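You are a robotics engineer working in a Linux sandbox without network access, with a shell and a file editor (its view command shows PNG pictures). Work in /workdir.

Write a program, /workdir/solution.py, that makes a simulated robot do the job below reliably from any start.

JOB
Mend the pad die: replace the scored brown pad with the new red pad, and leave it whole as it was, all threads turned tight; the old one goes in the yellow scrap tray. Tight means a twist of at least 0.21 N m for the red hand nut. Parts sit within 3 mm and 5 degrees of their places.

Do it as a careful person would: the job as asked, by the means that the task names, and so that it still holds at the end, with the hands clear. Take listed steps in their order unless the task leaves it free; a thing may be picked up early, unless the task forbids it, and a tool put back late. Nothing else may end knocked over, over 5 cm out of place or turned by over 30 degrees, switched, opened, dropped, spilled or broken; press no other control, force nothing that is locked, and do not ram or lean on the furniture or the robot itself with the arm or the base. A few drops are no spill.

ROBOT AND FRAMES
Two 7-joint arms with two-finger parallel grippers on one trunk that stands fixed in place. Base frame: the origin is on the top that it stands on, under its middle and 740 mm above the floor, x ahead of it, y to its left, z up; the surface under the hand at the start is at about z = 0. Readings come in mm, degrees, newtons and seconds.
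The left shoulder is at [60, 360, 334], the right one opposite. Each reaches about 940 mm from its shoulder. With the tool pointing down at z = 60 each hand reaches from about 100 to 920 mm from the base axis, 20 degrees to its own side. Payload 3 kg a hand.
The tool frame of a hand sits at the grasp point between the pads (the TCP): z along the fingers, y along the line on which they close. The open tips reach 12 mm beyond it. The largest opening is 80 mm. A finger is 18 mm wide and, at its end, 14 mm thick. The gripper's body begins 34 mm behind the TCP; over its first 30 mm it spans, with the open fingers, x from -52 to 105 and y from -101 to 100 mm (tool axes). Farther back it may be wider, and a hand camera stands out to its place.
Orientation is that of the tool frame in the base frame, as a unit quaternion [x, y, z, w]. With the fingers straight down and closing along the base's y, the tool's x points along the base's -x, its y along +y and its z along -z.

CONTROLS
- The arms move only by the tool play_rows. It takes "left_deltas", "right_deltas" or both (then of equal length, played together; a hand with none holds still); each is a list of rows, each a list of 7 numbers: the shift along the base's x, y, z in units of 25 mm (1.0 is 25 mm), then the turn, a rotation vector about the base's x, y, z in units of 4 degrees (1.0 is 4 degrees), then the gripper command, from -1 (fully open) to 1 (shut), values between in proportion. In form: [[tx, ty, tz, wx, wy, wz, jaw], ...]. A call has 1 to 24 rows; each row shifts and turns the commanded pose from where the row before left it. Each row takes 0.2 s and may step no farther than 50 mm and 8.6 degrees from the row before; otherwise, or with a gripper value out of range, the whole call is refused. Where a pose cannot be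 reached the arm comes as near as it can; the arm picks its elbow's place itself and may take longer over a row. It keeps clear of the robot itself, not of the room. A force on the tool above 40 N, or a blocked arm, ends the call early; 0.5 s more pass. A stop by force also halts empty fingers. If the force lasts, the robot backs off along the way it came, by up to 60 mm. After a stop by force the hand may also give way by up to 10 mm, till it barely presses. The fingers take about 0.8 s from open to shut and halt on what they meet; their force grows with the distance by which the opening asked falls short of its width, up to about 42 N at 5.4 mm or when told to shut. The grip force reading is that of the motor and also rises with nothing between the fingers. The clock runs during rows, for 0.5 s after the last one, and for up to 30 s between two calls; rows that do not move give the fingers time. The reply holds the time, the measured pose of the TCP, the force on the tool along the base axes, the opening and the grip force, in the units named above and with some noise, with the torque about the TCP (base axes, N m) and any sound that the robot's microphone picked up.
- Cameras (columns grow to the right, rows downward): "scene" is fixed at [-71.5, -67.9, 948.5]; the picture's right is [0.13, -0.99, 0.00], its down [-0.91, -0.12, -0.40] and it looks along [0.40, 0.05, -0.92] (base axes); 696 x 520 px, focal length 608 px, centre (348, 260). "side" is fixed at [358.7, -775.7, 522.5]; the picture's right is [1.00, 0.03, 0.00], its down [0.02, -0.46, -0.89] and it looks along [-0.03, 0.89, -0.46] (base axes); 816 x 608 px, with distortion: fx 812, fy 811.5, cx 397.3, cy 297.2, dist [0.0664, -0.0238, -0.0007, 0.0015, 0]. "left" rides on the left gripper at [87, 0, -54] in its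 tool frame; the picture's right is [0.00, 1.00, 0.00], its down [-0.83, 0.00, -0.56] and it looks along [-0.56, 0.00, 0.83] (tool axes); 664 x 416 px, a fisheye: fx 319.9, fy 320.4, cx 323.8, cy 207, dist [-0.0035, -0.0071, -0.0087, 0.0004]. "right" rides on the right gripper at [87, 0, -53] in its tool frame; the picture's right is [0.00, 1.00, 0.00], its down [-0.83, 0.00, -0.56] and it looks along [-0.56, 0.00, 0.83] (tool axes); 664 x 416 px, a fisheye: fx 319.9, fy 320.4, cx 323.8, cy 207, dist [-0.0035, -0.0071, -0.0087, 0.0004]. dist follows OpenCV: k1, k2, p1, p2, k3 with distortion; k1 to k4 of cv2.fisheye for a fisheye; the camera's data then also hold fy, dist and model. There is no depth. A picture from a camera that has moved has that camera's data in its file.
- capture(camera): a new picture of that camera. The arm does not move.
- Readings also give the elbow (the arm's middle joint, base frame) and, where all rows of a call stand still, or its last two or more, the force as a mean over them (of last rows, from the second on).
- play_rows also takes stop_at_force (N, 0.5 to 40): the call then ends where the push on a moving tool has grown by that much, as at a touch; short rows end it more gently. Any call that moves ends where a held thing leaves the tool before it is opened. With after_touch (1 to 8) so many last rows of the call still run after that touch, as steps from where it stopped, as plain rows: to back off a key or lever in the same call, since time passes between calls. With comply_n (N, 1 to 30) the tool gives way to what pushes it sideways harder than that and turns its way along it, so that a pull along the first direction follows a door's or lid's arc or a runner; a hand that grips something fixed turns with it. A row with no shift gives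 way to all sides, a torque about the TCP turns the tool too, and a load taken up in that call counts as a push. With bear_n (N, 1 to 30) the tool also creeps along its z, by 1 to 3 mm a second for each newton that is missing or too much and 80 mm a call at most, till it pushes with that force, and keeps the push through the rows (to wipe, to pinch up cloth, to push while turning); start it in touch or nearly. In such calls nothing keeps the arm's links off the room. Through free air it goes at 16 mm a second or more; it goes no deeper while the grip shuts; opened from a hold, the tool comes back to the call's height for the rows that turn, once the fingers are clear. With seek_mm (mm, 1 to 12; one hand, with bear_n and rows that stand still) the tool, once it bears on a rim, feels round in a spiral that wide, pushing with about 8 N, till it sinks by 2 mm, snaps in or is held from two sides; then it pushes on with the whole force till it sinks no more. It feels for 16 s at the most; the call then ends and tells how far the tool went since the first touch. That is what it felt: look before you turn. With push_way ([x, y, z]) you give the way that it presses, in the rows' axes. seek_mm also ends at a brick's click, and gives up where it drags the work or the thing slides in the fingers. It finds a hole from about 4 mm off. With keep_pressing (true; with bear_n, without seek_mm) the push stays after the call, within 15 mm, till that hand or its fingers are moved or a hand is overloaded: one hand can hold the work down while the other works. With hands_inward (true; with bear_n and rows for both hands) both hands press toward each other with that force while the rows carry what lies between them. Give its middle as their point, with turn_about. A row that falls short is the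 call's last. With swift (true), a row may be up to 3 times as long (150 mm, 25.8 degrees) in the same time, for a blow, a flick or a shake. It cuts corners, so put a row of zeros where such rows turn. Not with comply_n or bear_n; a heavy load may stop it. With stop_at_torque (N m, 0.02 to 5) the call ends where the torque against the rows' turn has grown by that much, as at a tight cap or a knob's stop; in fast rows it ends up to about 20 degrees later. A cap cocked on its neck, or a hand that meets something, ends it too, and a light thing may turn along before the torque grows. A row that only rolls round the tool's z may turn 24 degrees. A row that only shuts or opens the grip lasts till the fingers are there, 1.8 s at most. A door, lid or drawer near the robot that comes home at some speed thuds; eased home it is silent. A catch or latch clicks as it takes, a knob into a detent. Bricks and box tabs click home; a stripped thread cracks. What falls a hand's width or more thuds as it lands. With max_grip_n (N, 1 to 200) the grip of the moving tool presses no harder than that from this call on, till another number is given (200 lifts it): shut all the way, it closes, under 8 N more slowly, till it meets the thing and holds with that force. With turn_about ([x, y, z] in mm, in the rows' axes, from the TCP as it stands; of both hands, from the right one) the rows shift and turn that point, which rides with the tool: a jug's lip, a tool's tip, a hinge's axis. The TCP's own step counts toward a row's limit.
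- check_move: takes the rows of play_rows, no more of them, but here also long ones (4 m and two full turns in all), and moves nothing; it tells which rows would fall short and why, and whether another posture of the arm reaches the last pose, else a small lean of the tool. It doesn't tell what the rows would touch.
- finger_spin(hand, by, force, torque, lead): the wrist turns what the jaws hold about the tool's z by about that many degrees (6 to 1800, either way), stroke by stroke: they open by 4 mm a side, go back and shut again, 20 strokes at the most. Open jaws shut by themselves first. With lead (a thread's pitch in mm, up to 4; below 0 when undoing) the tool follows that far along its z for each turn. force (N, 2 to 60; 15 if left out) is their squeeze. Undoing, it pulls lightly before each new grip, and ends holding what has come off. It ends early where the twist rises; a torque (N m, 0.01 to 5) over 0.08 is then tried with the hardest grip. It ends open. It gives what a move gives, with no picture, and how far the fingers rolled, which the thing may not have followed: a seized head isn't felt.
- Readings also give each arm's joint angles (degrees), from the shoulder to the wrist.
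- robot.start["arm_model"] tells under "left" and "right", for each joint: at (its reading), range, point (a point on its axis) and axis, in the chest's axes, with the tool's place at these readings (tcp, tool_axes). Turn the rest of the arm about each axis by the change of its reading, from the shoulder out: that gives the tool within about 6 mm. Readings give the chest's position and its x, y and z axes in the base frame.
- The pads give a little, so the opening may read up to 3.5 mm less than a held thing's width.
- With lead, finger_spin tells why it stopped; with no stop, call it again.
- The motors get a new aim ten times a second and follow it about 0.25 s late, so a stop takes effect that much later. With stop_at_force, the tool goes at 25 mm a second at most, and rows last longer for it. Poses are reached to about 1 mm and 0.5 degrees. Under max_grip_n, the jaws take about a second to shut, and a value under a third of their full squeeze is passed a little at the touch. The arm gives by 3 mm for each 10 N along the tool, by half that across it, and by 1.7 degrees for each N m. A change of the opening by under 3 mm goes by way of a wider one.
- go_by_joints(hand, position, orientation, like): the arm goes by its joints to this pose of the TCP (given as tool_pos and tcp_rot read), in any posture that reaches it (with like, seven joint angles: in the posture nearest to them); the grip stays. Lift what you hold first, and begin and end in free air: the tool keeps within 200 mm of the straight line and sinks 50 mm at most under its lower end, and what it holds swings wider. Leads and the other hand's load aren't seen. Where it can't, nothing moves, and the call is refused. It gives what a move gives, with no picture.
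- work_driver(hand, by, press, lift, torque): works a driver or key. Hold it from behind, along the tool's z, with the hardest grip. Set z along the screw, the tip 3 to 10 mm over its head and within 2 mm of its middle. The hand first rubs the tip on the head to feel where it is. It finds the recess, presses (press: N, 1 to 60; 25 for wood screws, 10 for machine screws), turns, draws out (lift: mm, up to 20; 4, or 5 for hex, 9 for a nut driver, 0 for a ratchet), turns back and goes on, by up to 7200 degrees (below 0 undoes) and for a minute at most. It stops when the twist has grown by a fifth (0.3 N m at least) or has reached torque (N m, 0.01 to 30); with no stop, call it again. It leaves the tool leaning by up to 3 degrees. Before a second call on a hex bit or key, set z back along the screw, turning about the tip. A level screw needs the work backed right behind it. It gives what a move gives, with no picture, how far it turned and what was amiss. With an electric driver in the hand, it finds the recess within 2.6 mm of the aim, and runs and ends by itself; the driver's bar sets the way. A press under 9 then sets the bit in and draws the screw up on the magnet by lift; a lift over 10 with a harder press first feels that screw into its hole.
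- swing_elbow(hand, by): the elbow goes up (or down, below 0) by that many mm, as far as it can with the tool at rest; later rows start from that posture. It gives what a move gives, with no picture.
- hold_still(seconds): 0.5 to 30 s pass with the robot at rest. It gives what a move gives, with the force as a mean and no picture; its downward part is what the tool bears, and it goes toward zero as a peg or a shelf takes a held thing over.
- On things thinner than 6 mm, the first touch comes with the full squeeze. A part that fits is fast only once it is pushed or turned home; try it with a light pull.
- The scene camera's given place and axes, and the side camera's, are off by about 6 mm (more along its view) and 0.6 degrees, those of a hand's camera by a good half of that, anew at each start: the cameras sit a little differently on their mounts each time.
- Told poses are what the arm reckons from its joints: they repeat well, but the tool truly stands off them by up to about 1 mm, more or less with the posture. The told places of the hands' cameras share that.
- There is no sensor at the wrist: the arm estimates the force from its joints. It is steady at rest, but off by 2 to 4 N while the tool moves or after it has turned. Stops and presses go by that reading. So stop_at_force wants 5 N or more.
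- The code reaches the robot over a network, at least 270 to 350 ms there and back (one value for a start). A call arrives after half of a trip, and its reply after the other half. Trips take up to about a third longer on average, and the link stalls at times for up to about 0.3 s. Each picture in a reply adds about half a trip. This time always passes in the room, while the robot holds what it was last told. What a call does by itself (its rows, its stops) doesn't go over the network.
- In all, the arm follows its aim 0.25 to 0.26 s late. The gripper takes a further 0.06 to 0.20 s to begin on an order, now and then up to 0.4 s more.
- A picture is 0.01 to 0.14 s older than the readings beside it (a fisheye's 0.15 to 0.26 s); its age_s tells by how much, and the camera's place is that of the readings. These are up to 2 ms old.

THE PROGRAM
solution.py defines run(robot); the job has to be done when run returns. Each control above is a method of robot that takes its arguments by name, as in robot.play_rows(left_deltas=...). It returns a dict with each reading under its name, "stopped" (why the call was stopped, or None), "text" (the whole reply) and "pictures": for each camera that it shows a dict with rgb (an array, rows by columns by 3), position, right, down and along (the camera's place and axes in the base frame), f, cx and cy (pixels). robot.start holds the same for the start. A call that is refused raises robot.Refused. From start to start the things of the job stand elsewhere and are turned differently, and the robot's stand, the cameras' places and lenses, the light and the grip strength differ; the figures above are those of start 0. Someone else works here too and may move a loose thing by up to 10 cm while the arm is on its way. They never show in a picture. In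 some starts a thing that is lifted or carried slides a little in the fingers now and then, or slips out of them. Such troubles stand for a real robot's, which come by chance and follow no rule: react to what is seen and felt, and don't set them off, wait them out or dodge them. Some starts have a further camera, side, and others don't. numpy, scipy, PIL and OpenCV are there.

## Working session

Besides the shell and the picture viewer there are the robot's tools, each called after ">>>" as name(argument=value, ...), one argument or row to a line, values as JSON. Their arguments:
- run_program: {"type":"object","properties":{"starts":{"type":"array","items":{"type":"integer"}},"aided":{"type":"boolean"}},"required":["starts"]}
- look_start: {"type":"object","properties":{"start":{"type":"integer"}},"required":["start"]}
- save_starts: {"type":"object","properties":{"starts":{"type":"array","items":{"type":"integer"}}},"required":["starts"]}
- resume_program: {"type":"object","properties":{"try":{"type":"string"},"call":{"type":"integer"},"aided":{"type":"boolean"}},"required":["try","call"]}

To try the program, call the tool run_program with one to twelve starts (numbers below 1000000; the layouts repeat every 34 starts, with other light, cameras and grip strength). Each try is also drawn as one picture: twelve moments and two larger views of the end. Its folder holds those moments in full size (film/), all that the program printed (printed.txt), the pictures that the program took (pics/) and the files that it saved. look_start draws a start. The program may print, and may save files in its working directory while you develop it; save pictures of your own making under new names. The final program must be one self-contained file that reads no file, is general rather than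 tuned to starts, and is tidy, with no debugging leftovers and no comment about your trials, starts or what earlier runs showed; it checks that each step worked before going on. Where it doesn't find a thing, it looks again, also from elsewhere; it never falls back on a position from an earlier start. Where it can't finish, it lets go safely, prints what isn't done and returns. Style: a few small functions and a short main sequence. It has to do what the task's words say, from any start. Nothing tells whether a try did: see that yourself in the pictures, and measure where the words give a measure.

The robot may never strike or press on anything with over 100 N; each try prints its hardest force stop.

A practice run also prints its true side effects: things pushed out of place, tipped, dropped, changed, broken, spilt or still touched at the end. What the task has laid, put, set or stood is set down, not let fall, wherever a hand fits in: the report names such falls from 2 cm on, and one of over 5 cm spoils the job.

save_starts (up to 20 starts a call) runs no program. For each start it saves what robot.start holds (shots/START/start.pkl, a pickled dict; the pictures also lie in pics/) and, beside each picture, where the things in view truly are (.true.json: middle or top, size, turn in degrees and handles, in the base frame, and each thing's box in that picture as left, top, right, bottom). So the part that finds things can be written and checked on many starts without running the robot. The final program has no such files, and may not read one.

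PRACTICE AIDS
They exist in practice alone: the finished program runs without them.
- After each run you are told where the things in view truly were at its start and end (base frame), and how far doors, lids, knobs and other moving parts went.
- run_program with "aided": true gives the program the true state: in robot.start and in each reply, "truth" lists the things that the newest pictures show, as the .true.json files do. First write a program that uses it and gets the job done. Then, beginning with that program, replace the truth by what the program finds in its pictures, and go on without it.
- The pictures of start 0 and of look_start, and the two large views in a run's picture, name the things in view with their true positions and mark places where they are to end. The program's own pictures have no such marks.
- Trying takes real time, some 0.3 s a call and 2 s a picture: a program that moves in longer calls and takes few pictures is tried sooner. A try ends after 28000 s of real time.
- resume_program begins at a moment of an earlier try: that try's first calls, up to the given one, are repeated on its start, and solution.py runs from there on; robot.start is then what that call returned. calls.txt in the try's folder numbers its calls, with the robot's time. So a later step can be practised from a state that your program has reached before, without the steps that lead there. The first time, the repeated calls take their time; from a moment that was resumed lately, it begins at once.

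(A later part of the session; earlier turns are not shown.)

```bash
cd /workdir && cat src/c_vision.py
```

```text
# ---------------------------------------------------------------- pictures

LYING = (20, 20, 0, 0, 0, 30)       # how a part on a level surface can be off
ANYHOW = (10, 10, 10, 20, 20, 30)   # how a part that has fallen can be off


class View:
    """One white-balanced picture, its camera, and the shapes known to be in the way."""

    def __init__(self, picture, at=None, screens=()):
        self.at = camera_pose(picture) if at is None else at
        self.screens, self.ignored = list(screens), []
        self.focal = np.array([picture["f"], picture.get("fy", picture["f"])])
        self.middle = np.array([picture["cx"], picture["cy"]]) - 0.5
        self.fisheye = picture.get("model") == "fisheye"
        dist = list(picture.get("dist", [0] * 5))
        self.radial = [1] + (dist if self.fisheye else [dist[0], dist[1], dist[4]])
        rgb = cv2.GaussianBlur(np.asarray(picture["rgb"], np.float32), (0, 0), 0.7)
        lit = rgb[rgb.mean(2) > 0.5 * rgb.mean()]
        self.rgb = rgb / np.median(lit / lit.mean(1, keepdims=True), axis=0) / np.median(lit)
        self.hsv = cv2.cvtColor(self.rgb, cv2.COLOR_RGB2HSV)
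        self.masks = {}

    def stretch(self, radius):
        return np.polynomial.polynomial.polyval(np.minimum(radius, 1.5) ** 2, self.radial)

    def project(self, points, at=None):
        points = transform(inv(self.at if at is None else at), points)
        across = norm(points[..., :2], axis=-1, keepdims=True) + 1e-9
        angle = np.arctan2(across, points[..., 2:])
        radius = angle if self.fisheye else np.tan(np.minimum(angle, 1.4))
        return self.middle + self.focal * points[..., :2] / across * radius * self.stretch(radius)

    def rays(self, pixels):
        flat = (pixels - self.middle) / self.focal
        radius = seen = norm(flat, axis=-1, keepdims=True) + 1e-9
        for _ in range(5):
            radius = seen / self.stretch(radius)
        angle = radius if self.fisheye else np.arctan(radius)
        return np.concatenate([flat / seen * np.sin(angle), np.cos(angle)], -1) @ self.at[:3, :3].T

    def on_plane(self, pixels, z):
        rays = self.rays(pixels)
        return self.at[:3, 3] + rays * (z - self.at[2, 3]) / np.minimum(rays[..., 2:], -1e-3)

    def ignoring(self, placed):
        """The same view without the pixels of some (shape, pose) pairs."""
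        view = copy.copy(self)
        view.ignored = placed
        return view

    def covers(self, pixels):
        inside = np.all((pixels > 1) & (pixels < np.array(self.rgb.shape[1::-1]) - 2), axis=-1)
        inside &= norm((pixels - self.middle) / self.focal, axis=-1) < 1.0
        return inside & np.isinf(self.depth(self.ignored, pixels))

    def depth(self, placed, pixels):
        """The distance to the nearest of some (shape, pose) pairs at each pixel."""
        rays, depth = self.rays(pixels), np.full(pixels.shape[:-1], np.inf)
        for shape, at in placed:
            depth = np.minimum(depth, shape.depth(at, self.at[:3, 3], rays))
        return depth

    def shows(self, points, others, pixels=None):
        pixels = self.project(points) if pixels is None else pixels
        distance = norm(points - self.at[:3, 3], axis=-1)
        return self.covers(pixels) & (self.depth(self.screens + others, pixels) > distance - 2)

    def mask(self, colour):
        """One for the pixels that have this colour, also under glare, and zero elsewhere."""
        if colour not in self.masks:
            hue, saturation, value = cv2.split(self.hsv)
            low, high, least, most = colour
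            chroma = saturation * value * ((hue - low) % 360 < high - low) * (saturation <= most)
            full = (saturation > least) & (chroma > 0.06)
            glaring = full | (saturation > 0.18) & (chroma > 0.12)
            self.masks[colour] = np.maximum(full, cv2.erode(np.float32(glaring), np.ones((5, 5))))
        return self.masks[colour]

    def blobs(self, colour):
        """The pixels of each patch of a colour."""
        mask = self.mask(colour).astype(np.uint8)
        mask = cv2.morphologyEx(mask, cv2.MORPH_CLOSE, np.ones((3, 3)))
        mask = cv2.morphologyEx(mask, cv2.MORPH_OPEN, np.ones((3, 3)))
        count, labels, stats, _ = cv2.connectedComponentsWithStats(mask)
        return [np.argwhere(labels == k)[:, ::-1].astype(float)
                for k in range(1, count) if stats[k, cv2.CC_STAT_AREA] > 30]


def camera_pose(picture):
    at = np.eye(4)
    at[:3] = np.column_stack([picture[key] for key in ("right", "down", "along", "position")])
    return at


def sample(image, pixels):
    flat = pixels.reshape(1, -1, 2).astype(np.float32)
    if not flat.size:
        return np.zeros(pixels.shape[:-1] + image.shape[2:])
    values = [cv2.remap(image, flat[:, k:k + 30000], None, cv2.INTER_LINEAR)[0]
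              for k in range(0, flat.shape[1], 30000)]
    return np.concatenate(values).reshape(pixels.shape[:-1] + image.shape[2:])


def outline(view, shape, at, others):
    """The shape's points on its visible outline, their pixels and the outward normals there."""
    points = transform(at, shape.points)
    pixels = view.project(points)
    normals = (view.project(transform(at, shape.points + 0.2 * shape.tangents)) - pixels)[:, ::-1]
    normals *= (1, -1) / (norm(normals, axis=1, keepdims=True) + 1e-9)
    probes = pixels + np.array([-0.2, 0.2, -3, 3])[:, None, None] * normals
    hit = np.isfinite(view.depth([(shape, at)], probes))
    keep = np.flatnonzero((hit[0] != hit[1]) & (hit[2] == hit[0]) & (hit[3] == hit[1]))
    keep = keep[view.shows(points[keep], others, probes[2:, keep]).all(0)]
    return shape.points[keep], pixels[keep], np.where(hit[0, :, None], normals, -normals)[keep]


def match_outline(view, kind, at, others, reach):
    """Pair outline points with the nearest border of the part's colour within reach pixels."""
    points, pixels, normals = outline(view, kind.shape, at, others)
    steps = np.arange(-reach - 4, reach + 5)
    lines = pixels[:, None] + steps[:, None] * normals[:, None]
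    inside = sample(view.mask(kind.colour), lines)
    drop = (inside[:, 1:-7] + inside[:, 2:-6] + inside[:, 3:-5]
            - inside[:, 5:-3] - inside[:, 6:-2] - inside[:, 7:-1])
    drop = np.where(drop > 2, drop + 5 - 0.05 * abs(steps[4:-4]), 0)
    keep = np.flatnonzero(drop.max(1) > 0)
    window = drop.argmax(1)[keep, None] + np.arange(9)
    rgb = sample(view.rgb, lines[keep[:, None], window])
    change = np.einsum("nkc,nc->nk", np.diff(rgb - rgb.mean(2, keepdims=True), axis=1),
                       rgb[:, 7] - rgb[:, 1])
    weight = np.maximum(change, 0) ** 2 * np.hanning(10)[1:-1] + 1e-15
    offset = ((steps[window[:, 1:]] - 0.5) * weight).sum(1) / weight.sum(1)
    return points[keep], pixels[keep] + offset[:, None] * normals[keep], normals[keep]


def misfit(view, match, at, camera=None):
    points, pixels, normals = match
    return ((view.project(transform(at, points), camera) - pixels) * normals).sum(1)


def reaches(view, at, doubt):
    """Narrowing search widths, in pixels, for a part whose place is in doubt by so much."""
    pixels = doubt * view.focal[0] / norm(at[:3, 3] - view.at[:3, 3])
    return [max(3, round(pixels * share)) for share in (1, 0.5, 0.22, 0)]


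def fit(views, kind, start, others, freedom, reaches, axes=np.eye(3)):
    """Move a part from its start pose until its outline lies on the borders in the pictures.

    freedom holds the likely shifts along, and turns about, the given axes.
    """
    free = np.flatnonzero(freedom)

    def posed(values):
        change = np.zeros(6)
        change[free] = values * np.array(freedom)[free]
        return moved(start, axes @ change[:3], axes @ change[3:])

    def errors(values):
        at = posed(values)
        return np.concatenate([misfit(view, match, at) for view, match in matches] + [values])

    values = np.zeros(len(free))
    for reach in reaches:
        matches = [(view, match_outline(view, kind, posed(values), others, reach)) for view in views]
        values = least_squares(errors, values, loss="cauchy", f_scale=reach / 4, max_nfev=15).x
    return posed(values)


def overlap(view, kind, at, others):
    """From 0 to 1: how well the part, posed so, covers the patch of its colour.

    Stray colour counts less on other things, which may mirror the part.
    """
    corners = view.project(transform(at, kind.shape.points))
    low, high = corners.min(0), corners.max(0)
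    rim = 0.2 * (high - low).min()
    pixels = np.stack(np.meshgrid(*np.linspace(low - rim, high + rim, 60).T), -1)
    pixels = pixels[view.covers(pixels)]
    own, other = view.depth([(kind.shape, at)], pixels), view.depth(view.screens + others, pixels)
    expected = own < other + 1
    seen = sample(view.mask(kind.colour), pixels) > 0.5
    union = np.maximum(expected, seen * np.where(np.isinf(other), 1, 0.4))
    return (expected & seen).sum() / max(union.sum(), 60)


def footprint(view, blob, z):
    """The middle and direction of a patch if it lies at that height, and its length."""
    spots = view.on_plane(blob, z)[:, :2].astype(np.float32)
    (x, y), (length, width), yaw = cv2.minAreaRect(spots)
    return pose(x, y, yaw=yaw + 90 * (width > length)), max(length, width)


def patches(view, kind, others, least):
    """The patches of a part's colour that have at least this share of its length, largest first."""
    found, size = [], np.ptp(kind.shape.corners[:, 0])
    for blob in view.blobs(kind.colour):
        around = blob + 3 * np.array([(1, 1), (1, -1), (-1, 1), (-1, -1)])[:, None]
        blob = blob[view.covers(around).all(0)]
        if len(blob) > 30 and least < footprint(view, blob, 10)[1] / size < 2:
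            middle = blob.mean(0)
            behind = view.depth([other for other in others if other[0] is LEAFLET], middle)
            if np.isinf(behind) or view.at[2, 3] + behind * view.rays(middle)[2] < 25:
                found.append(blob)
    return sorted(found, key=len, reverse=True)


def search(view, kind, lying, others):
    """The best (overlap, pose) in one picture for a part at a known height and tilt."""
    best = 0, None
    for blob in patches(view, kind, others, 0.65):
        place = footprint(view, blob, lying[2, 3])[0]
        steps = reaches(view, place, 5 if kind is NUT else 14)
        for yaw in (0, 202.5 if kind is NUT else 180):
            at = fit([view], kind, place @ pose(yaw=yaw) @ lying, others, LYING, steps)
            if gap((kind.shape, raised(at, 1)), others) > -12:
                best = max(best, (overlap(view, kind, at, others), at), key=first)
    return best


def search_fallen(views, kind, rough, others):
    """The best (overlap, pose) of a part that may lie anyhow, from close pictures round it."""
    sightings = []
    for view in views:
        blobs = [blob for blob in patches(view, kind, others, 0.2)
                 if norm(view.on_plane(blob, 10) - rough[:3, 3], axis=1).min() < 70]
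        sightings += [(view, blob) for blob in blobs[:1]]
    if len(sightings) < 2:
        return 0, None
    rays = [view.rays(blob.mean(0)) for view, blob in sightings]
    across = [np.eye(3) - np.outer(ray, ray) for ray in rays]
    middle = np.linalg.solve(sum(across), sum(a @ view.at[:3, 3] for a, (view, _) in zip(across, sightings)))
    view, blob = max(sightings, key=lambda sighting: len(sighting[1]))
    yaw, best = yaw_of(footprint(view, blob, middle[2])[0]), (0, None)
    steps = reaches(view, rough, 6 if kind is NUT else 18)
    for lie, turn in itertools.product(kind.lies, (0, 90, 180, 270)):
        free = pose(*middle, yaw + turn * (1.125 if kind is NUT else 1)) @ lie
        for start, freedom, bonus in (kind.shape.standing(free, 0), LYING, 0.02), (free, ANYHOW, 0):
            at = fit(views, kind, start, others, freedom, steps[:1] + steps)
            score = np.mean([overlap(view, kind, at, others) for view, _ in sightings])
            if transform(at, kind.shape.corners)[:, 2].min() > -2.5:
                best = max(best, (score + bonus, at), key=first)
    return best


def assembled(die, nut_yaws=(0, 0)):
    """(kind, pose, what may hide it) for each coloured part of the die as it is at first."""
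    parts = [(KEEPER, die @ KEEPER_SEAT), (OLD_PAD, die @ PAD_SEAT)]
    parts += [(NUT, die @ seat @ pose(yaw=yaw)) for seat, yaw in zip(NUT_SEATS, nut_yaws)]
    return [(kind, at, [(DIE_BASE, die)] + [(k.shape, a) for k, a in parts if a is not at])
            for kind, at in parts]


def search_die(view):
    """The best (overlap, pose) of the assembled die in one picture."""
    best = 0, None
    for blob in view.blobs(BLUE):
        die, length = footprint(view, blob, KEEPER_SEAT[2, 3])
        if 160 < length < 250:
            die = die @ pose(yaw=180 * (die[1, 0] > 0))
            for reach in (6, 3):
                kind, at, others = assembled(die)[0]
                die = fit([view], kind, at, others, LYING, [reach]) @ inv(KEEPER_SEAT)
            score = np.mean([overlap(view, *part) for part in assembled(die)])
            if score > best[0]:
                best = score, die
    return best


def search_leaflet(view, die):
    """(contrast, pose) of the leaflet's foot: a straight edge behind the die, white beyond."""
    best = 0, None
    grid = np.stack(np.meshgrid(np.arange(20, 400, 2.0), np.arange(-500, 500, 5.0), 0,
                                indexing="ij"), -1)[:, :, 0]
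    for yaw in np.arange(-30, 30.1, 1):
        frame = pose(*die[:2, 3], yaw=yaw)
        pixels = view.project(transform(frame, grid))
        light = np.where(view.covers(pixels), np.log(sample(view.rgb, pixels).min(2) + 0.02), np.nan)
        step = np.clip(np.nan_to_num(light[3:] - light[:-3]), -0.3, 0.4)
        along = cv2.blur(step, (84, 3), borderType=cv2.BORDER_CONSTANT)
        row, column = np.unravel_index(along.argmax(), along.shape)
        if along.max() > best[0]:
            best = along.max(), frame @ pose(*grid[row, column] + (3, 0, 0))
    return best


class TableMap:
    """Where the table has been seen to be free of things that are no part of the job."""

    CELL, CORNER = 5.0, np.array([-100, -600, 0])
    GRID = CORNER + CELL * np.stack(np.meshgrid(range(160), range(240), 0), -1)[:, :, 0]

    def __init__(self):
        self.distances = np.zeros(self.GRID.shape[:2], np.float32)

    def update(self, view, known):
        pixels, shown = view.project(self.GRID), view.shows(self.GRID, [])
        rgb = sample(cv2.GaussianBlur(view.rgb, (0, 0), 1.5), pixels) + 0.02
        contrast = cv2.morphologyEx(np.log(rgb.mean(2)), cv2.MORPH_GRADIENT, np.ones((3, 3)))
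        plain = shown & (contrast < 0.2) & (rgb.min(2) > 0.75 * rgb.max(2))
        _, labels = cv2.connectedComponents(np.uint8(plain), connectivity=4)
        bare = np.uint8(labels == np.bincount(labels[plain], minlength=1).argmax())
        explained = cv2.dilate(np.uint8(np.isfinite(view.depth(known, pixels))), np.ones((9, 9)))
        free = np.where(shown, explained | bare, self.distances > 0)
        free = cv2.morphologyEx(free, cv2.MORPH_CLOSE, np.ones((5, 5)))
        self.distances = self.CELL * cv2.distanceTransform(free, cv2.DIST_L2, 5)

    def room(self, points):
        """How near these points come to such things, seen from above."""
        return sample(self.distances, (points - self.CORNER)[:, :2] / self.CELL).min(initial=np.inf)
```

```bash
cd /workdir && cat src/d_arm.py src/e_bench.py
```

```text
# ---------------------------------------------------------------- an arm

SAFE_HEIGHT = 310       # a hand up here is over everything on the table
LOOK_HEIGHT = 60        # of a hand over its grasp when it looks at a part
LIFT = 40               # of a held part over its place
WRIST = np.array([0, 0, -207])


class Trouble(Exception):
    """A step did not work out."""


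class Arm:
    """One arm: its readings, what it holds, and its simple moves."""

    def __init__(self, robot, side):
        self.robot, self.side, self.sign = robot, side, 1 if side == "left" else -1
        self.shoulder = np.array(robot.start["arm_model"][side]["point"][0][:2])
        self.rest = pose(*self.shoulder + (450, 0), 500) @ FINGERS_DOWN
        self.gate = self.over((330, -110 * self.sign, SAFE_HEIGHT + 20))
        self.offset = np.zeros(3)           # from its told places to those that both arms share
        self.jaw = -1
        self.load = self.grasp = None       # the part held, and the tool's pose in its frame
        self.read(robot.start)
        self.mounting = inv(self.tool) @ camera_pose(robot.start["pictures"][side])

    def read(self, reply):
        self.tool = pose(*reply[f"{self.side}_tool_pos"] + self.offset)
        self.tool[:3, :3] = Rotation.from_quat(reply[f"{self.side}_tcp_rot"]).as_matrix()
        self.opening = reply[f"{self.side}_opening"]
        self.joints = reply[f"{self.side}_joint angles"]
        if self.load:
            self.load.at = self.tool @ inv(self.grasp)

    def view(self):
        picture = self.robot.capture(camera=self.side)["pictures"][self.side]
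        hand = hand_shape(round(self.opening)), self.tool
        return View(picture, self.tool @ self.mounting, [hand])

    def wrist(self, at):
        """For a tool pose: the wrist's reach, its turn from mid-range, and the unwrapped yaw."""
        x, y = transform(at, WRIST)[:2] - self.shoulder
        middle = np.degrees(np.arctan2(y, x)) - 45 * self.sign
        turn = wrapped(yaw_of(at) - middle)
        return np.hypot(x, y), turn, middle + turn

    def strain(self, at):
        """How ill a tool pose suits the arm: worst if the elbow swings out or the wrist lies low."""
        reach, turn, yaw = self.wrist(at)
        outward, low = self.sign * (yaw - turn) + 75, norm(at[:2, 3] - self.shoulder) - reach - 70
        return ((reach - 550) / 130) ** 4 + (turn / 80) ** 4 + max(outward, low, 0)

    def over(self, point, turn=0):
        """The tool pointing down at a point, the wrist turned so far from mid-range."""
        return pose(*point, turn - self.wrist(pose(*point) @ FINGERS_DOWN)[1]) @ FINGERS_DOWN

    def way(self, start, end, step=36, swing=8):
        """Poses that lead from one pose to another, the way round that the wrist allows.

        They arc round the shoulder: a short cut would fold the arm and swing its elbow back.
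        """
        first, last = self.wrist(start)[2], self.wrist(end)[2]
        here, there = (complex(*at[:2, 3] - self.shoulder) for at in (start, end))
        start, end = moved(start, turn=(0, 0, -first)), moved(end, turn=(0, 0, -last))
        shift, lean = difference(start, end)
        length = np.hypot(max(abs(here), abs(there)) * abs(np.log(there / here)), shift[2])
        count = int(max(length / step, (abs(last - first) + norm(lean)) / swing)) + 1
        poses = []
        for k in np.linspace(0, 1, count + 1)[1:]:
            arc = here * (there / here) ** k - here
            at = moved(start, (arc.real, arc.imag, shift[2] * k), lean * k)
            poses.append(moved(at, turn=(0, 0, first + (last - first) * k)))
        return poses

    def rows(self, corners, **pace):
        """The rows through some poses, with a short halt at each."""
        poses = [self.tool]
        for corner in corners:
            poses += self.way(poses[-1], corner, **pace) + [corner]
        return self.rows_along(poses[1:])

    def straight_rows(self, end):
        shift, turn = difference(self.tool, end)
        return self.rows_along([moved(self.tool, shift * k, turn * k) for k in np.linspace(0, 1, 21)[1:]])

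    def rows_along(self, poses):
        poses = [moved(at, at[:3, 3].round(1) - at[:3, 3]) for at in [self.tool] + poses]
        return [[*(shift / 25).tolist(), *(turn / 4).tolist(), self.jaw]
                for shift, turn in map(difference, poses, poses[1:])]

    def can_reach(self, *corners):
        if self.wrist(corners[-1])[0] < 280 or abs(self.wrist(corners[-1])[1]) > 150:
            return False
        rows = [row for row in self.rows(corners, step=120, swing=60) if norm(row[:6]) > 1e-3]
        return not rows or "fall short" not in self.robot.check_move(
            **{f"{self.side}_deltas": rows})["text"]

    def play(self, rows, **options):
        """Play rows; True if one of the options ended them early."""
        for k in range(0, len(rows), 24):
            reply = self.robot.play_rows(**{f"{self.side}_deltas": rows[k:k + 24]}, **options)
            self.read(reply)
            stopped = reply["stopped"] or ""
            if self.load and ("left the tool" in stopped or self.opening < 4):
                part, self.load.at, self.load = self.load, None, None
                raise Trouble(f"the {part.name} left the fingers")
            if "out of reach" in reply["text"] if options else stopped:
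                raise Trouble(f"the {self.side} arm stopped short: {stopped or 'out of reach'}")
            if stopped:
                return True
        return False

    def go(self, *corners):
        for route in corners, corners[-1:]:
            self.play(self.rows(route, step=24 if self.load else 44))
            if near(self.tool, corners[-1], 5, 3):
                return
        raise Trouble(f"the {self.side} arm stopped short")

    def posture(self, at):
        """Rough joint angles for a tool pose, with the elbow straight up."""
        x, y = transform(at, WRIST)[:2] - self.shoulder
        bearing = np.degrees(np.arctan2(y, x))
        wrist = Rotation.from_matrix((inv(pose(yaw=bearing, pitch=107)) @ at)[:3, :3])
        swivel, bend, spin = wrist.as_euler("ZYZ", degrees=True) * (-self.sign, 1, -self.sign)
        return np.array([-self.sign * bearing, -8, 0, 115, swivel, bend, wrapped(spin + 45) - 45])

    def swing_to(self, at):
        """Go by the joints between poses high over the table."""
        self.read(self.robot.go_by_joints(
            hand=self.side, position=at[:3, 3].tolist(), like=self.posture(at).tolist(),
            orientation=Rotation.from_matrix(at[:3, :3]).as_quat().tolist()))
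        if not near(self.tool, at, 10, 5):
            raise Trouble(f"the {self.side} arm stopped short")

    def feel_to(self, at):
        """Move slowly and stop at a touch; True if there was one."""
        return self.play(self.rows([at], step=4), stop_at_force=6)

    def set_jaws(self, opening):
        self.jaw = 1 - min(opening, 80) / 40
        self.play([[0] * 6 + [self.jaw]] * 2)

    def release(self, opening):
        """Open the fingers and draw them up."""
        self.load = None
        self.set_jaws(opening)
        self.go(raised(self.tool, LOOK_HEIGHT))

    def roll(self, angle, rise=0, **options):
        """Turn quickly about the upright tool's own axis."""
        count = int(abs(angle) / 23) + 1
        row = [0, 0, rise / count / 25, 0, 0, angle / count / 4, self.jaw]
        return self.play([[0] * 6 + [self.jaw]] + [row] * count, **options)


# ---------------------------------------------------------------- what is where

# Places and wrist turns for the left hand, mirrored for the right: on the table, and from the die.
LOOKOUTS = [(330, -110, 0), (420, -50, -75), (300, -50, 100)]
CALIBRATION_VIEWS = [(-10, -30, 135, -100), (0, -70, 125, 0), (0, 50, 135, 0), (0, 0, 125, 100)]


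class Bench:
    """The arms, and what is known of the things in front of them."""

    def __init__(self, robot):
        self.robot = robot
        self.arms = [Arm(robot, "left"), Arm(robot, "right")]
        self.keeper, self.tray = Part("keeper plate", KEEPER), Part("scrap tray", TRAY)
        self.old_pad, self.new_pad = Part("brown pad", OLD_PAD), Part("red pad", NEW_PAD)
        self.nuts = [Part("right nut", NUT), Part("left nut", NUT)]
        self.parts = [self.keeper, self.old_pad, *self.nuts, self.new_pad, self.tray]
        self.die = self.leaflet = None
        self.table = TableMap()
        self.scene_correction = np.eye(4)

    def placed(self, without=None):
        """(shape, pose) of everything whose place is known."""
        things = [(MAST_FOOT, np.eye(4)), (DIE_BASE, self.die), (LEAFLET, self.leaflet)]
        things += [(ARM_FOOT, pose(*arm.shoulder)) for arm in self.arms]
        things += [(part.kind.shape, part.at) for part in self.parts if part is not without]
        return [(shape, at) for shape, at in things if at is not None]

    def obstacles(self, without=None):
        """(shape, pose) of all that a hand has to keep clear of."""
        return self.placed(without) + [(ARM_ROOM, pose(*arm.shoulder)) for arm in self.arms]

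    def lookalikes(self, part):
        return [(other.kind.shape, other.at) for other in self.parts if other is not part
                and other.at is not None and other.kind.colour == part.kind.colour]

    def travel(self, arm, end):
        """Take a hand up, across at the lowest height that is clear, and down to a pose."""
        if near(arm.tool, arm.rest, 10, 5):
            self.park()
            arm.swing_to(arm.gate)
        others, height = self.placed(arm.load), min(arm.tool[2, 3], end[2, 3])
        carried = [(hand_shape(round(arm.opening)), np.eye(4))]
        if arm.load:
            carried.append((arm.load.kind.shape, inv(arm.grasp)))
        for height in [*np.arange(height, SAFE_HEIGHT, 15), SAFE_HEIGHT]:
            corners = [at_height(at, max(at[2, 3], height)) for at in (arm.tool, end)]
            if all(gap((shape, at @ inside), others) > 10
                   for at in corners[:1] + arm.way(*corners, step=20) for shape, inside in carried):
                break
        arm.go(*corners, end)

    def park(self):
        for arm in self.arms:
            if not near(arm.tool, arm.rest, 10, 5):
                if self.die is None:
                    arm.go(at_height(arm.tool, max(arm.tool[2, 3], arm.gate[2, 3])))
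                else:
                    self.travel(arm, arm.gate)
                arm.swing_to(arm.rest)

    def overview(self):
        self.park()
        picture = self.robot.capture(camera="scene")["pictures"]["scene"]
        return View(picture, self.scene_correction @ camera_pose(picture))

    def all_views(self):
        """The overview, then pictures of the table from the hands, each from another place."""
        yield self.overview()
        for (x, y, turn), arm in itertools.product(LOOKOUTS, self.arms):
            self.travel(arm, arm.over((x, y * arm.sign, SAFE_HEIGHT + 20), turn * arm.sign))
            yield arm.view()

    def close_views(self, place):
        """Pictures of one place from several sides."""
        arm = min(self.arms, key=lambda arm: arm.strain(arm.over(place[:3, 3])))
        views, inward = [], (self.die - place)[:2, 3]
        for turn in (-120, -40, 40, 120):
            for aside, height in itertools.product((0, 50, 100), (120, 170, 230)):
                tool = arm.over((*place[:2, 3] + aside * inward / norm(inward), height), turn)
                if gap((hand_shape(80, 15), tool), self.obstacles()) > 0 and arm.can_reach(raised(tool, 50), tool):
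                    arm.jaw = -1
                    self.travel(arm, tool)
                    views.append(arm.view())
                    break
        return views

    def seen_at(self, part, view):
        """Where a picture shows a part that has not been upset, or None."""
        kind, others, best = part.kind, self.placed(part), (0, None)
        view, lying = view.ignoring(self.lookalikes(part)), kind.shape.standing(UPRIGHT, 0)
        if part.at is not None:
            at = fit([view], kind, part.at, others, LYING, reaches(view, part.at, 9))
            best, lying = (overlap(view, kind, at, others), at), lie_of(at)
        if best[0] < 0.85:
            best = max(best, search(view, kind, lying, others), key=first)
        return best[1] if best[0] > 0.7 else None

    def track(self, part, view):
        """Take a part's place from a picture if it has plainly moved; True if so."""
        at = self.seen_at(part, view)
        changed = at is not None and (part.at is None or not near(at, part.at, 10, 25))
        if changed:
            part.at = at
        return changed

    def hunt(self, part):
        """Find a part that may lie anywhere and anyhow."""
        tried, others, lookalikes = [], self.placed(part), self.lookalikes(part)
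        for view in self.all_views():
            for blob in patches(view.ignoring(lookalikes), part.kind, others, 0.3):
                rough = footprint(view, blob, 10)[0]
                if self.table.room(rough[None, :3, 3]) > 0 and not any(near(rough, at, 30, 180) for at in tried):
                    tried.append(rough)
                    views = [view.ignoring(lookalikes) for view in self.close_views(rough)]
                    score, at = search_fallen(views, part.kind, rough, others)
                    if score > 0.7:
                        return at
        raise Trouble(f"the {part.name} is nowhere to be seen")

    def survey(self):
        """Look over the table for what has moved, and hunt for what is missing."""
        view = self.overview()
        contrast, leaflet = search_leaflet(view, self.die)
        if contrast > 0.3:
            self.leaflet = leaflet
        missing = [part for part in self.parts if part.at is None]
        for part in self.parts[::-1]:
            if part not in missing and not self.on_die(part):
                self.track(part, view)
        if not missing:
            self.table.update(view, self.placed())
        for part in missing:
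            part.at = self.hunt(part)

    def on_die(self, part):
        seats = NUT_SEATS if part.kind is NUT else [PAD_SEAT, KEEPER_SEAT]
        return part.at is not None and tilt_of(part.at) < 15 and any(
            near(part.at, self.die @ seat, THREAD_LENGTH + 3, 180) for seat in seats)


def calibrate(views, die):
    """Fit the die's place and the correction of a hand camera's mounting to each other."""

    def unpack(values):
        return (moved(np.eye(4), values[:3], values[3:6]),
                die @ pose(values[6], values[7], 0, values[8]), values[9:])

    def errors(values):
        correction, *state = unpack(values)
        parts = assembled(*state)
        return np.concatenate([misfit(view, match, parts[k][1], camera @ correction)
                               for view, camera, k, match in matches] + [values / doubt])

    cameras, values = [view.at for view in views], np.zeros(11)
    doubt = np.array([5, 5, 5, 0.5, 0.5, 0.5, 10, 10, 5, 20, 20])
    for reach in (28, 18, 10, 6, 3, 3):
        correction, *state = unpack(values)
        matches = []
        for view, camera in zip(views, cameras):
            view.at = camera @ correction
            matches += [(view, camera, k, match_outline(view, *part, reach))
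                        for k, part in enumerate(assembled(*state))]
        values = least_squares(errors, values, loss="cauchy", f_scale=reach / 5, max_nfev=20).x
    left_over = abs(errors(values))
    if len(left_over) < 100 * len(views) or np.median(left_over) > 0.8:
        raise Trouble("the close pictures of the die do not agree")
    return unpack(values)


def find_die(bench):
    """Find the die, and set every camera right by it."""
    for count, view in enumerate(bench.all_views()):
        score, rough = search_die(view)
        if score > 0.55:
            break
    else:
        raise Trouble("the die is nowhere to be seen")
    bench.die, bench.leaflet = rough, search_leaflet(view, rough)[1]
    for arm in bench.arms:
        views = []
        for x, y, z, turn in CALIBRATION_VIEWS:
            bench.travel(arm, arm.over(bench.die[:3, 3] + (x, y * arm.sign, z), turn * arm.sign))
            views.append(arm.view())
        score, die = max(map(search_die, views), key=first)
        if score < 0.5:
            raise Trouble("the die is not under the hand")
        correction, die, nut_yaws = calibrate(views, die)
        arm.mounting = arm.mounting @ correction
        if arm is bench.arms[0]:
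            bench.die = die
        arm.offset = arm.offset + difference(die, bench.die)[0]
    for part, (_, at, _) in zip(bench.parts, assembled(bench.die, nut_yaws)):
        part.at = at
    correction = bench.die @ inv(rough)
    bench.leaflet = correction @ bench.leaflet
    if count == 0:
        bench.scene_correction = correction @ bench.scene_correction


def find_loose_things(bench):
    """Find the tray and the new pad, and map the table from above and from both hands."""
    views, loose = [], [bench.tray, bench.new_pad]
    for view in bench.all_views():
        views.append(view)
        loose = [part for part in loose if part.at is None and not bench.track(part, view)]
        if len(views) > 2 and not loose:
            break
    else:
        raise Trouble(f"the {loose[0].name} is nowhere to be seen")
    for view in reversed(views):
        bench.table.update(view, bench.placed())
```

```bash
cd /workdir && cat src/f_handling.py
```

```text
# ---------------------------------------------------------------- planning a grasp

MOST_LEAN = 62          # of the tool from straight down
FINGERTIPS = np.array(ring(-9, 9, -1, 1, 12))

LEANS = (0, -15, 15, -30, 30, -45, 45)

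# The tool's pose in the part's frame and the width between the fingers: first as they come round
# the part, then once they have squared it.
Hold = collections.namedtuple("Hold", "cost approach span grasp width")
Plan = collections.namedtuple("Plan", "arm hold opening goal release")

# Room round the hand, beside the fingers, and the height that unknown things are taken to have.
Clearance = collections.namedtuple("Clearance", "cost margin extras unknown_height")
CLEARANCES = [Clearance(0, 8, (20, 14), 90), Clearance(8, 2, (20, 14, 10), 62),
              Clearance(40, 0.5, (20, 14, 10, 6), 0)]


def holds(part, leans=(0,), most_slant=46):
    """Ways to take a part as it lies, with the fingers closing along a level line."""
    kind, found = part.kind, []
    for (grip, width), turn, shift, lean in itertools.product(
            kind.grips, range(0, 360, kind.period), kind.shifts, leans):
        tool = part.at @ pose(yaw=turn) @ grip @ pose(shift, pitch=lean) @ FINGERS_DOWN
        slant = np.degrees(np.arcsin(np.clip(tool[2, 1], -1, 1)))
        if abs(slant) < most_slant and tilt_of(tool @ FINGERS_DOWN) < MOST_LEAN:
            tool = raised(tool, max(1.5 - transform(tool, FINGERTIPS)[:, 2].min(), 0))
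            approach = inv(part.at) @ moved(tool, turn=-slant * pose(yaw=yaw_of(tool))[:3, 0])
            _, across, deep = transform(inv(approach), kind.shape.points).T
            found.append(Hold((shift / 10) ** 2 + (lean / 8) ** 2 + abs(slant),
                              approach, max(width, int(2 * abs(across[deep < 12]).max())),
                              inv(part.at) @ tool if abs(slant) < 15 else approach, width))
    return found


def alike(kind, at, cost=0):
    """(cost, pose) for a goal, and for the goals turned from it that look the same."""
    return [(cost * (turn > 0), at @ pose(yaw=turn)) for turn in range(0, 360, kind.period)]


def free_spots(bench, part, lie=UPRIGHT):
    """(cost, pose) for places on the bare table where a part can wait, and be taken up again."""
    shape, (grip, width), others = part.kind.shape, part.kind.grips[0], bench.placed(part)
    if part.kind is NUT and bench.on_die(bench.keeper):
        others += [(KEEPER.shape, at) for _, at in free_spots(bench, bench.keeper)[:1]]
    spots = []
    for x, y, turn in itertools.product(range(130, 521, 30), range(-300, 391, 30), range(0, part.kind.period, 45)):
        at = shape.standing(pose(x, y, yaw=yaw_of(bench.die) + turn), 0)
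        room = bench.table.room(transform(at, shape.points))
        if room > 12 and all(norm((x, y) - arm.shoulder) > 225 for arm in bench.arms):
            room = min(room, gap((shape, at), others))
            cost = (norm((x, y) - part.at[:2, 3]) / 50 + max(x - bench.die[0, 3], 0) / 25
                    + (max(55 - room, 0) / 15) ** 2 + bool(turn)
                    + min(arm.strain(arm.over((x, y, 0))) for arm in bench.arms))
            spots += [(cost, at @ pose(yaw=yaw)) for yaw in range(0, 360, part.kind.period) if room > 12]
    roomy = ((cost, shape.standing(at @ lie, 0))
             for clearance in CLEARANCES[:2] for cost, at in sorted(spots, key=first)
             if finger_opening(bench, part, at @ grip @ FINGERS_DOWN, width, clearance))
    return list(itertools.islice(roomy, 64))


def finger_opening(bench, part, tool, span, clearance):
    """How wide to open round a part at this tool pose; None if the hand doesn't fit there."""
    shut, others = hand_shape(span), bench.obstacles(part)
    if transform(tool, shut.corners)[:, 2].min() > 0 and gap((shut, tool), others) > 0:
        for extra in clearance.extras:
            opening = min(span + extra, 80)
            hand = hand_shape(opening, clearance.margin)
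            points = transform(tool, hand.points)
            if (bench.table.room(points[points[:, 2] < clearance.unknown_height]) > 0
                    and gap((hand, tool), others) > 0):
                return opening
    return None


def choose(bench, part, arms, ways, goals):
    """The easiest plan for taking a part to one of the goals that is clear and in reach, or None."""
    options, openings, in_reach = [], {}, {}
    for arm, hold in itertools.product(arms, ways):
        cost = hold.cost + arm.strain(part.at @ hold.approach)
        for goal_cost, goal in goals:
            if tilt_of(goal @ hold.grasp @ FINGERS_DOWN) < MOST_LEAN:
                total = cost + goal_cost + arm.strain(goal @ hold.grasp)
                options += [(total + clearance.cost, clearance, arm, hold, goal) for clearance in CLEARANCES]

    def opening_at(tool, span, clearance):
        key = tool.tobytes(), clearance
        if key not in openings:
            openings[key] = finger_opening(bench, part, tool, span, clearance)
        return openings[key]

    def reachable(arm, tool):
        key = arm, tool.tobytes()
        if key not in in_reach:
            in_reach[key] = arm.can_reach(raised(tool, LOOK_HEIGHT), tool)
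        return in_reach[key]

    for _, clearance, arm, hold, goal in sorted(options, key=first):
        start, end = part.at @ hold.approach, goal @ hold.grasp
        opening = arm.opening if arm.load else opening_at(start, hold.span, clearance)
        release = opening and opening_at(end, hold.span, clearance)
        if release and (arm.load or reachable(arm, start)) and reachable(arm, end):
            return Plan(arm, hold, opening, goal, release)
    return None


# ---------------------------------------------------------------- picking up and setting down

def look_at(bench, part, view):
    part.at = bench.seen_at(part, view)
    if part.at is None:
        raise Trouble(f"the {part.name} is not where it was")


def still_there(bench, part, view):
    """False if a picture that should show the part in its place does not."""
    if view.shows(transform(part.at, part.kind.shape.points), bench.placed(part)).mean() < 0.3:
        return True
    seen = bench.seen_at(part, view)
    return seen is not None and near(seen, part.at, 3 if part.kind is NUT else 8, 25)


def reach_for(bench, part, goals, ways=holds):
    """Bring open fingers round a part, following it if it has moved; gives the plan, if there is one."""
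    arms = bench.arms
    for _ in range(5):
        plan = choose(bench, part, arms, ways(part), goals())
        if not plan and arms is bench.arms:
            return None
        if not plan:
            bench.park()
            arms = bench.arms
            continue
        arm, planned = plan.arm, part.at
        arms, arm.jaw = [arm], 1 - plan.opening / 40
        bench.travel(arm, raised(planned @ plan.hold.approach, LOOK_HEIGHT))
        look_at(bench, part, arm.view())
        if near(part.at, planned, 4, 25 if part.kind is NUT else 4):
            touched = arm.feel_to(part.at @ plan.hold.approach)
            if not touched and still_there(bench, part, arm.view()):
                return plan
            arm.go(raised(arm.tool, LOOK_HEIGHT))
    raise Trouble(f"the fingers did not get round the {part.name}")


def check_hold(bench, arm, view):
    """See how the held part sits in the fingers now."""
    part, view = arm.load, view.ignoring(bench.lookalikes(arm.load))
    slide = part.kind.slide if tilt_of(arm.grasp @ FINGERS_DOWN) < 10 else Kind.slide
    part.at = fit([view], part.kind, part.at, bench.placed(part), slide, (24, 12, 6, 3, 3), arm.tool[:3, :3])
    arm.grasp = inv(part.at) @ arm.tool


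def take(bench, part, plan):
    """Close the fingers that stand round a part, and lift it."""
    arm = plan.arm
    if part.kind is NUT and bench.on_die(part):
        unscrew(bench, arm, part)
    arm.set_jaws(0)
    if not plan.hold.width - 4 < arm.opening < plan.hold.span + 4:
        arm.release(plan.opening)
        part.at = part.at if bench.on_die(part) else None
        raise Trouble(f"the fingers did not close rightly on the {part.name}")
    arm.load, arm.grasp, low = part, plan.hold.grasp, arm.tool
    if arm.play(arm.rows([raised(low, LIFT)], step=5), stop_at_force=20):
        arm.feel_to(low)
        arm.release(plan.opening)
        raise Trouble(f"the {part.name} sticks")
    check_hold(bench, arm, arm.view())
    return arm


def pick_up(bench, part, goals):
    """Take a part so that it can go to one of the goals; gives the arm that holds it."""
    for _ in range(5):
        plan = reach_for(bench, part, goals)
        if plan:
            return take(bench, part, plan)
        make_handier(bench, part)
    raise Trouble(f"the {part.name} does not come to lie handily")


def lower(bench, arm, goals):
    """Carry the held part to one of its goals and lower it until it rests there; gives the plan."""
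    part = arm.load
    for _ in range(4):
        hold = Hold(0, arm.grasp, round(arm.opening), arm.grasp, round(arm.opening))
        plan = choose(bench, part, [arm], [hold], [(cost + 50 * short, raised(at, short))
                                                   for cost, at in goals() for short in (0, 5)])
        if not plan:
            raise Trouble(f"there is no clear way to set the {part.name} down")
        bench.travel(arm, raised(plan.goal @ arm.grasp, LIFT))
        view = arm.view()
        check_hold(bench, arm, view)
        if part is bench.old_pad and bench.track(bench.tray, view):
            continue
        arm.go(raised(plan.goal @ arm.grasp, LIFT - 8))
        arm.feel_to(raised(plan.goal @ arm.grasp, -1.5))
        if part.at[2, 3] - plan.goal[2, 3] > 6 and part.kind is not NUT:
            arm.play([[0] * 6 + [arm.jaw]] * 2, bear_n=8, seek_mm=4, push_way=[0, 0, -1])
        if abs(part.at[2, 3] - plan.goal[2, 3]) < 8:
            part.at = plan.goal
            return plan
        arm.go(at_height(arm.tool, (plan.goal @ arm.grasp)[2, 3] + LIFT))
    raise Trouble(f"the {part.name} does not go down into its place")


def set_down(bench, arm, goals):
    arm.release(lower(bench, arm, goals).release)


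def check_seated(bench, part, view):
    """See that a part on the die sits where it is taken to be."""
    view, others = view.ignoring(bench.lookalikes(part)), bench.placed(part)
    if overlap(view, part.kind, part.at, others) < 0.7:
        raise Trouble(f"the {part.name} is not in its seat")


def transfer(bench, part, goals):
    """Move a part to one of the goals, and see that it has stayed there."""
    arm = pick_up(bench, part, goals)
    set_down(bench, arm, goals)
    check = check_seated if bench.on_die(part) else look_at
    check(bench, part, arm.view())


# ---------------------------------------------------------------- parts that lie awkwardly

MEETING_PLACE = pose(470, -60, 420)     # where one hand passes a part to the other
STAND_OFF = pose(z=-120)


def second_grasps(kind, grasp, width):
    """Grasps from the part's top that leave room for a hand that has it already."""
    (grip, top_width), giver = kind.grips[0], [(hand_shape(width + 20), grasp)]
    grasps = [pose(yaw=turn) @ grip @ place @ FINGERS_DOWN
              for place in (UPRIGHT, pose(kind.shifts[-1], pitch=45)) for turn in range(0, 360, kind.period)]
    return (at for at in grasps if gap((hand_shape(top_width + 20), at), giver) > 4)


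def meeting_pose(giver, taker, grasp):
    """The part's pose in the air at which each hand comes from its own side, its wrist at ease."""
    toward_giver, toward_taker = -giver.grasp[:3, 2], -grasp[:3, 2]
    at = np.eye(4)
    at[:3, :3] = Rotation.align_vectors(
        [(0, giver.sign, 1), (0, taker.sign, 1), (0, 0, 0.01)],
        [toward_giver, toward_taker, grasp[:3, 0]])[0].as_matrix()
    return min((MEETING_PLACE @ pose(pitch=spin) @ at for spin in (0, -30, 30)), key=lambda at: max(
        abs(giver.posture(at @ giver.grasp)[6] + 45), abs(taker.posture(at @ grasp)[6] + 45), 130))


def hand_over(bench, giver):
    """Pass the held part to the other hand, which takes it by its top; gives that arm."""
    part, taker = giver.load, bench.arms[giver is bench.arms[0]]
    grasp = next(second_grasps(part.kind, giver.grasp, round(giver.opening)), None)
    if grasp is None:
        raise Trouble(f"the {part.name} cannot be passed on")
    at, width = meeting_pose(giver, taker, grasp), part.kind.grips[0][1]
    bench.travel(giver, giver.gate)
    taker.set_jaws(width + 20)
    try:
        giver.swing_to(at @ giver.grasp)
        taker.swing_to(at @ grasp @ STAND_OFF)
        check_hold(bench, giver, giver.view())
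        if taker.play(taker.straight_rows(part.at @ grasp), stop_at_force=8):
            raise Trouble(f"the other hand did not get round the {part.name}")
        taker.set_jaws(0)
        if abs(taker.opening - width) > 4:
            taker.set_jaws(width + 20)
            raise Trouble(f"the other hand did not close rightly on the {part.name}")
        giver.load, taker.load, taker.grasp = None, part, grasp
        giver.set_jaws(giver.opening + 20)
    finally:
        for arm in sorted(bench.arms, key=lambda arm: arm.load is part):
            if not arm.load and not near(arm.tool, arm.rest, 10, 5):
                arm.play(arm.straight_rows(arm.tool @ STAND_OFF))
            arm.swing_to(arm.gate if arm.load else arm.rest)
    check_hold(bench, taker, taker.view())
    return taker


def presses(part):
    """(cost, tool pose) for ways to set shut fingers on top of a part."""
    for shift, yaw, lean in itertools.product(part.kind.shifts, range(0, 360, 20), (0, -15, -30, 45)):
        above = transform(part.at, np.array([shift, 0, 0])) + (0, 0, 100)
        depth = part.kind.shape.depth(part.at, above, np.array([0, 0, -1]))
        if np.isfinite(depth):
            tip = pose(*above - (0, 0, depth), yaw, lean) @ FINGERS_DOWN
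            yield (shift / 5) ** 2 + (lean / 10) ** 2, tip @ pose(9 * np.sign(lean), 0, -12)


def slides(bench, part):
    """(cost, shift) for the free ways along which a part can slide to where a hand fits round it."""
    shape, others, ways = part.kind.shape, bench.placed(part), holds(part)
    for bearing in range(0, 360, 20):
        for distance in range(15, 136, 15):
            shift = pose(yaw=bearing)[:3, 0] * distance
            at = moved(part.at, shift)
            if gap((shape, raised(at, 3)), others) < 1 or not bench.table.room(transform(at, shape.points)):
                break
            fitting = sum(bool(finger_opening(bench, part, at @ hold.approach, hold.span, CLEARANCES[1]))
                          for hold in ways)
            if fitting:
                yield (distance + norm((at - bench.die)[:2, 3])) / 20 - 30 * fitting / len(ways), shift


def choose_drag(bench, part):
    """The easiest (arm, tool pose, shift) for dragging a part that is clear and in reach."""
    starts = sorted(((cost + arm.strain(tool), arm, tool) for cost, tool in presses(part)
                     if finger_opening(bench, part, tool, 0, CLEARANCES[1]) for arm in bench.arms), key=first)
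    starts = ((cost, arm, tool) for cost, arm, tool in starts[:100] if arm.can_reach(raised(tool, LIFT), tool))
    options = [(cost + more, arm, tool, shift) for (cost, arm, tool), (more, shift)
               in itertools.product(itertools.islice(starts, 12), slides(bench, part))]
    for _, arm, tool, shift in sorted(options, key=first):
        route = [moved(tool, shift * k) for k in (0, 0.5, 1)]
        if all(finger_opening(bench, part, at, 0, CLEARANCES[1]) for at in route) and arm.can_reach(*route):
            return arm, tool, shift
    raise Trouble(f"no hand has a clear way with the {part.name}")


def drag_clear(bench, part):
    """Press lightly on a part that no hand gets round, and slide it out."""
    arm, tool, shift = choose_drag(bench, part)
    arm.jaw = 0.9
    bench.travel(arm, raised(tool, LIFT))
    if still_there(bench, part, arm.view()):
        arm.feel_to(raised(tool, -3))
        if near(arm.tool, tool, 5, 3):
            arm.play(arm.straight_rows(moved(arm.tool, shift)), bear_n=5, push_way=[0, 0, -1])
        arm.go(raised(arm.tool, LIFT))


def make_handier(bench, part):
    """Bring a part that lies awkwardly a step nearer to standing upright on a free spot."""

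    def any_hold(part):
        return holds(part, LEANS)

    def passable_hold(part):
        return [hold for hold in holds(part, LEANS, most_slant=23)
                if next(second_grasps(part.kind, hold.grasp, hold.width), None) is not None]

    def upright():
        return free_spots(bench, part)

    def as_it_lies():
        return free_spots(bench, part, lie_of(part.at))

    if plan := reach_for(bench, part, upright, any_hold):
        set_down(bench, take(bench, part, plan), upright)
    elif tilt_of(part.at) > 30 and (plan := reach_for(bench, part, lambda: [(0, raised(part.at, LIFT))], passable_hold)):
        set_down(bench, hand_over(bench, take(bench, part, plan)), upright)
    elif plan := reach_for(bench, part, as_it_lies, any_hold):
        set_down(bench, take(bench, part, plan), as_it_lies)
    else:
        drag_clear(bench, part)
    part.at = None
    bench.survey()


# ---------------------------------------------------------------- the nuts

STROKE = 180
STROKE_RISE = PITCH * STROKE / 360
NUT_GRIP_HEIGHT, NUT_OPENING = NUT.grips[0][0][2, 3], 40


def seat_under(bench, nut):
    return min((bench.die @ seat for seat in NUT_SEATS), key=lambda at: norm(difference(at, nut.at)[0]))


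def regrip(arm, seat, height, turn):
    """Open the fingers and turn them round a nut that stands so high over its seat."""
    tool = arm.over(seat[:3, 3] + (0, 0, height + NUT_GRIP_HEIGHT), turn)
    arm.jaw = 1 - NUT_OPENING / 40
    if tilt_of(arm.tool @ FINGERS_DOWN) < 2:
        arm.roll(turn - arm.wrist(arm.tool)[1])
    if not near(arm.tool, tool, 0.8, 0.7):
        arm.go(tool)
    arm.jaw = 1


def thread_holds(arm):
    """Pull lightly at the gripped nut; if it holds, the hand is eased back."""
    before = arm.tool[2, 3]
    arm.play([[0, 0, 1.5 / 25, 0, 0, 0, 1]] * 2 + [[0] * 6 + [1]])
    held = arm.tool[2, 3] - before < 2
    if held:
        arm.play([[0, 0, -3 / 25, 0, 0, 0, 1]])
    return held


def unscrew(bench, arm, nut):
    """Turn a nut up its stud until it comes free in the fingers."""
    seat = seat_under(bench, nut)
    height = np.clip(nut.at[2, 3] - seat[2, 3], 0, THREAD_LENGTH)
    for _ in range(24):
        regrip(arm, seat, height, -STROKE / 2)
        arm.roll(STROKE, STROKE_RISE)
        height = min(height + STROKE_RISE, THREAD_LENGTH)
        nut.at = raised(seat, height)
        if height == THREAD_LENGTH and not thread_holds(arm):
            return
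    raise Trouble(f"the {nut.name} does not come off")


def screw_down(bench, arm, nut):
    """Start the held nut on its stud and run it down to just over its seat."""
    seat, height = seat_under(bench, nut), THREAD_LENGTH
    if tilt_of(arm.grasp @ FINGERS_DOWN) > 4 or norm(arm.grasp[:2, 3]) > 1.5:
        raise Trouble(f"the {nut.name} sits askew in the fingers")
    arm.go(arm.over(seat[:3, 3] + (0, 0, height + arm.grasp[2, 3]), STROKE / 2))
    for stroke in range(11):
        if stroke:
            regrip(arm, seat, height, STROKE / 2)
        arm.roll(-STROKE, -STROKE_RISE)
        height -= STROKE_RISE
        if not stroke and not thread_holds(arm):
            raise Trouble(f"the {nut.name} has not caught the thread")
        nut.at, arm.load = raised(seat, height), None


def tighten(bench, arm, nut):
    seat = seat_under(bench, nut)
    for twist in (TWISTS[0],) * 2 + (TWISTS[1],) * 2:
        regrip(arm, seat, 0, STROKE / 2)
        reply = arm.robot.finger_spin(hand=arm.side, by=360, force=25, torque=twist, lead=PITCH)
        arm.read(reply)
        if "torque asked for" in (reply["stopped"] or ""):
            nut.at = seat
            arm.release(arm.opening)
            return check_seated(bench, nut, arm.view())
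    raise Trouble(f"the {nut.name} does not get tight")
```

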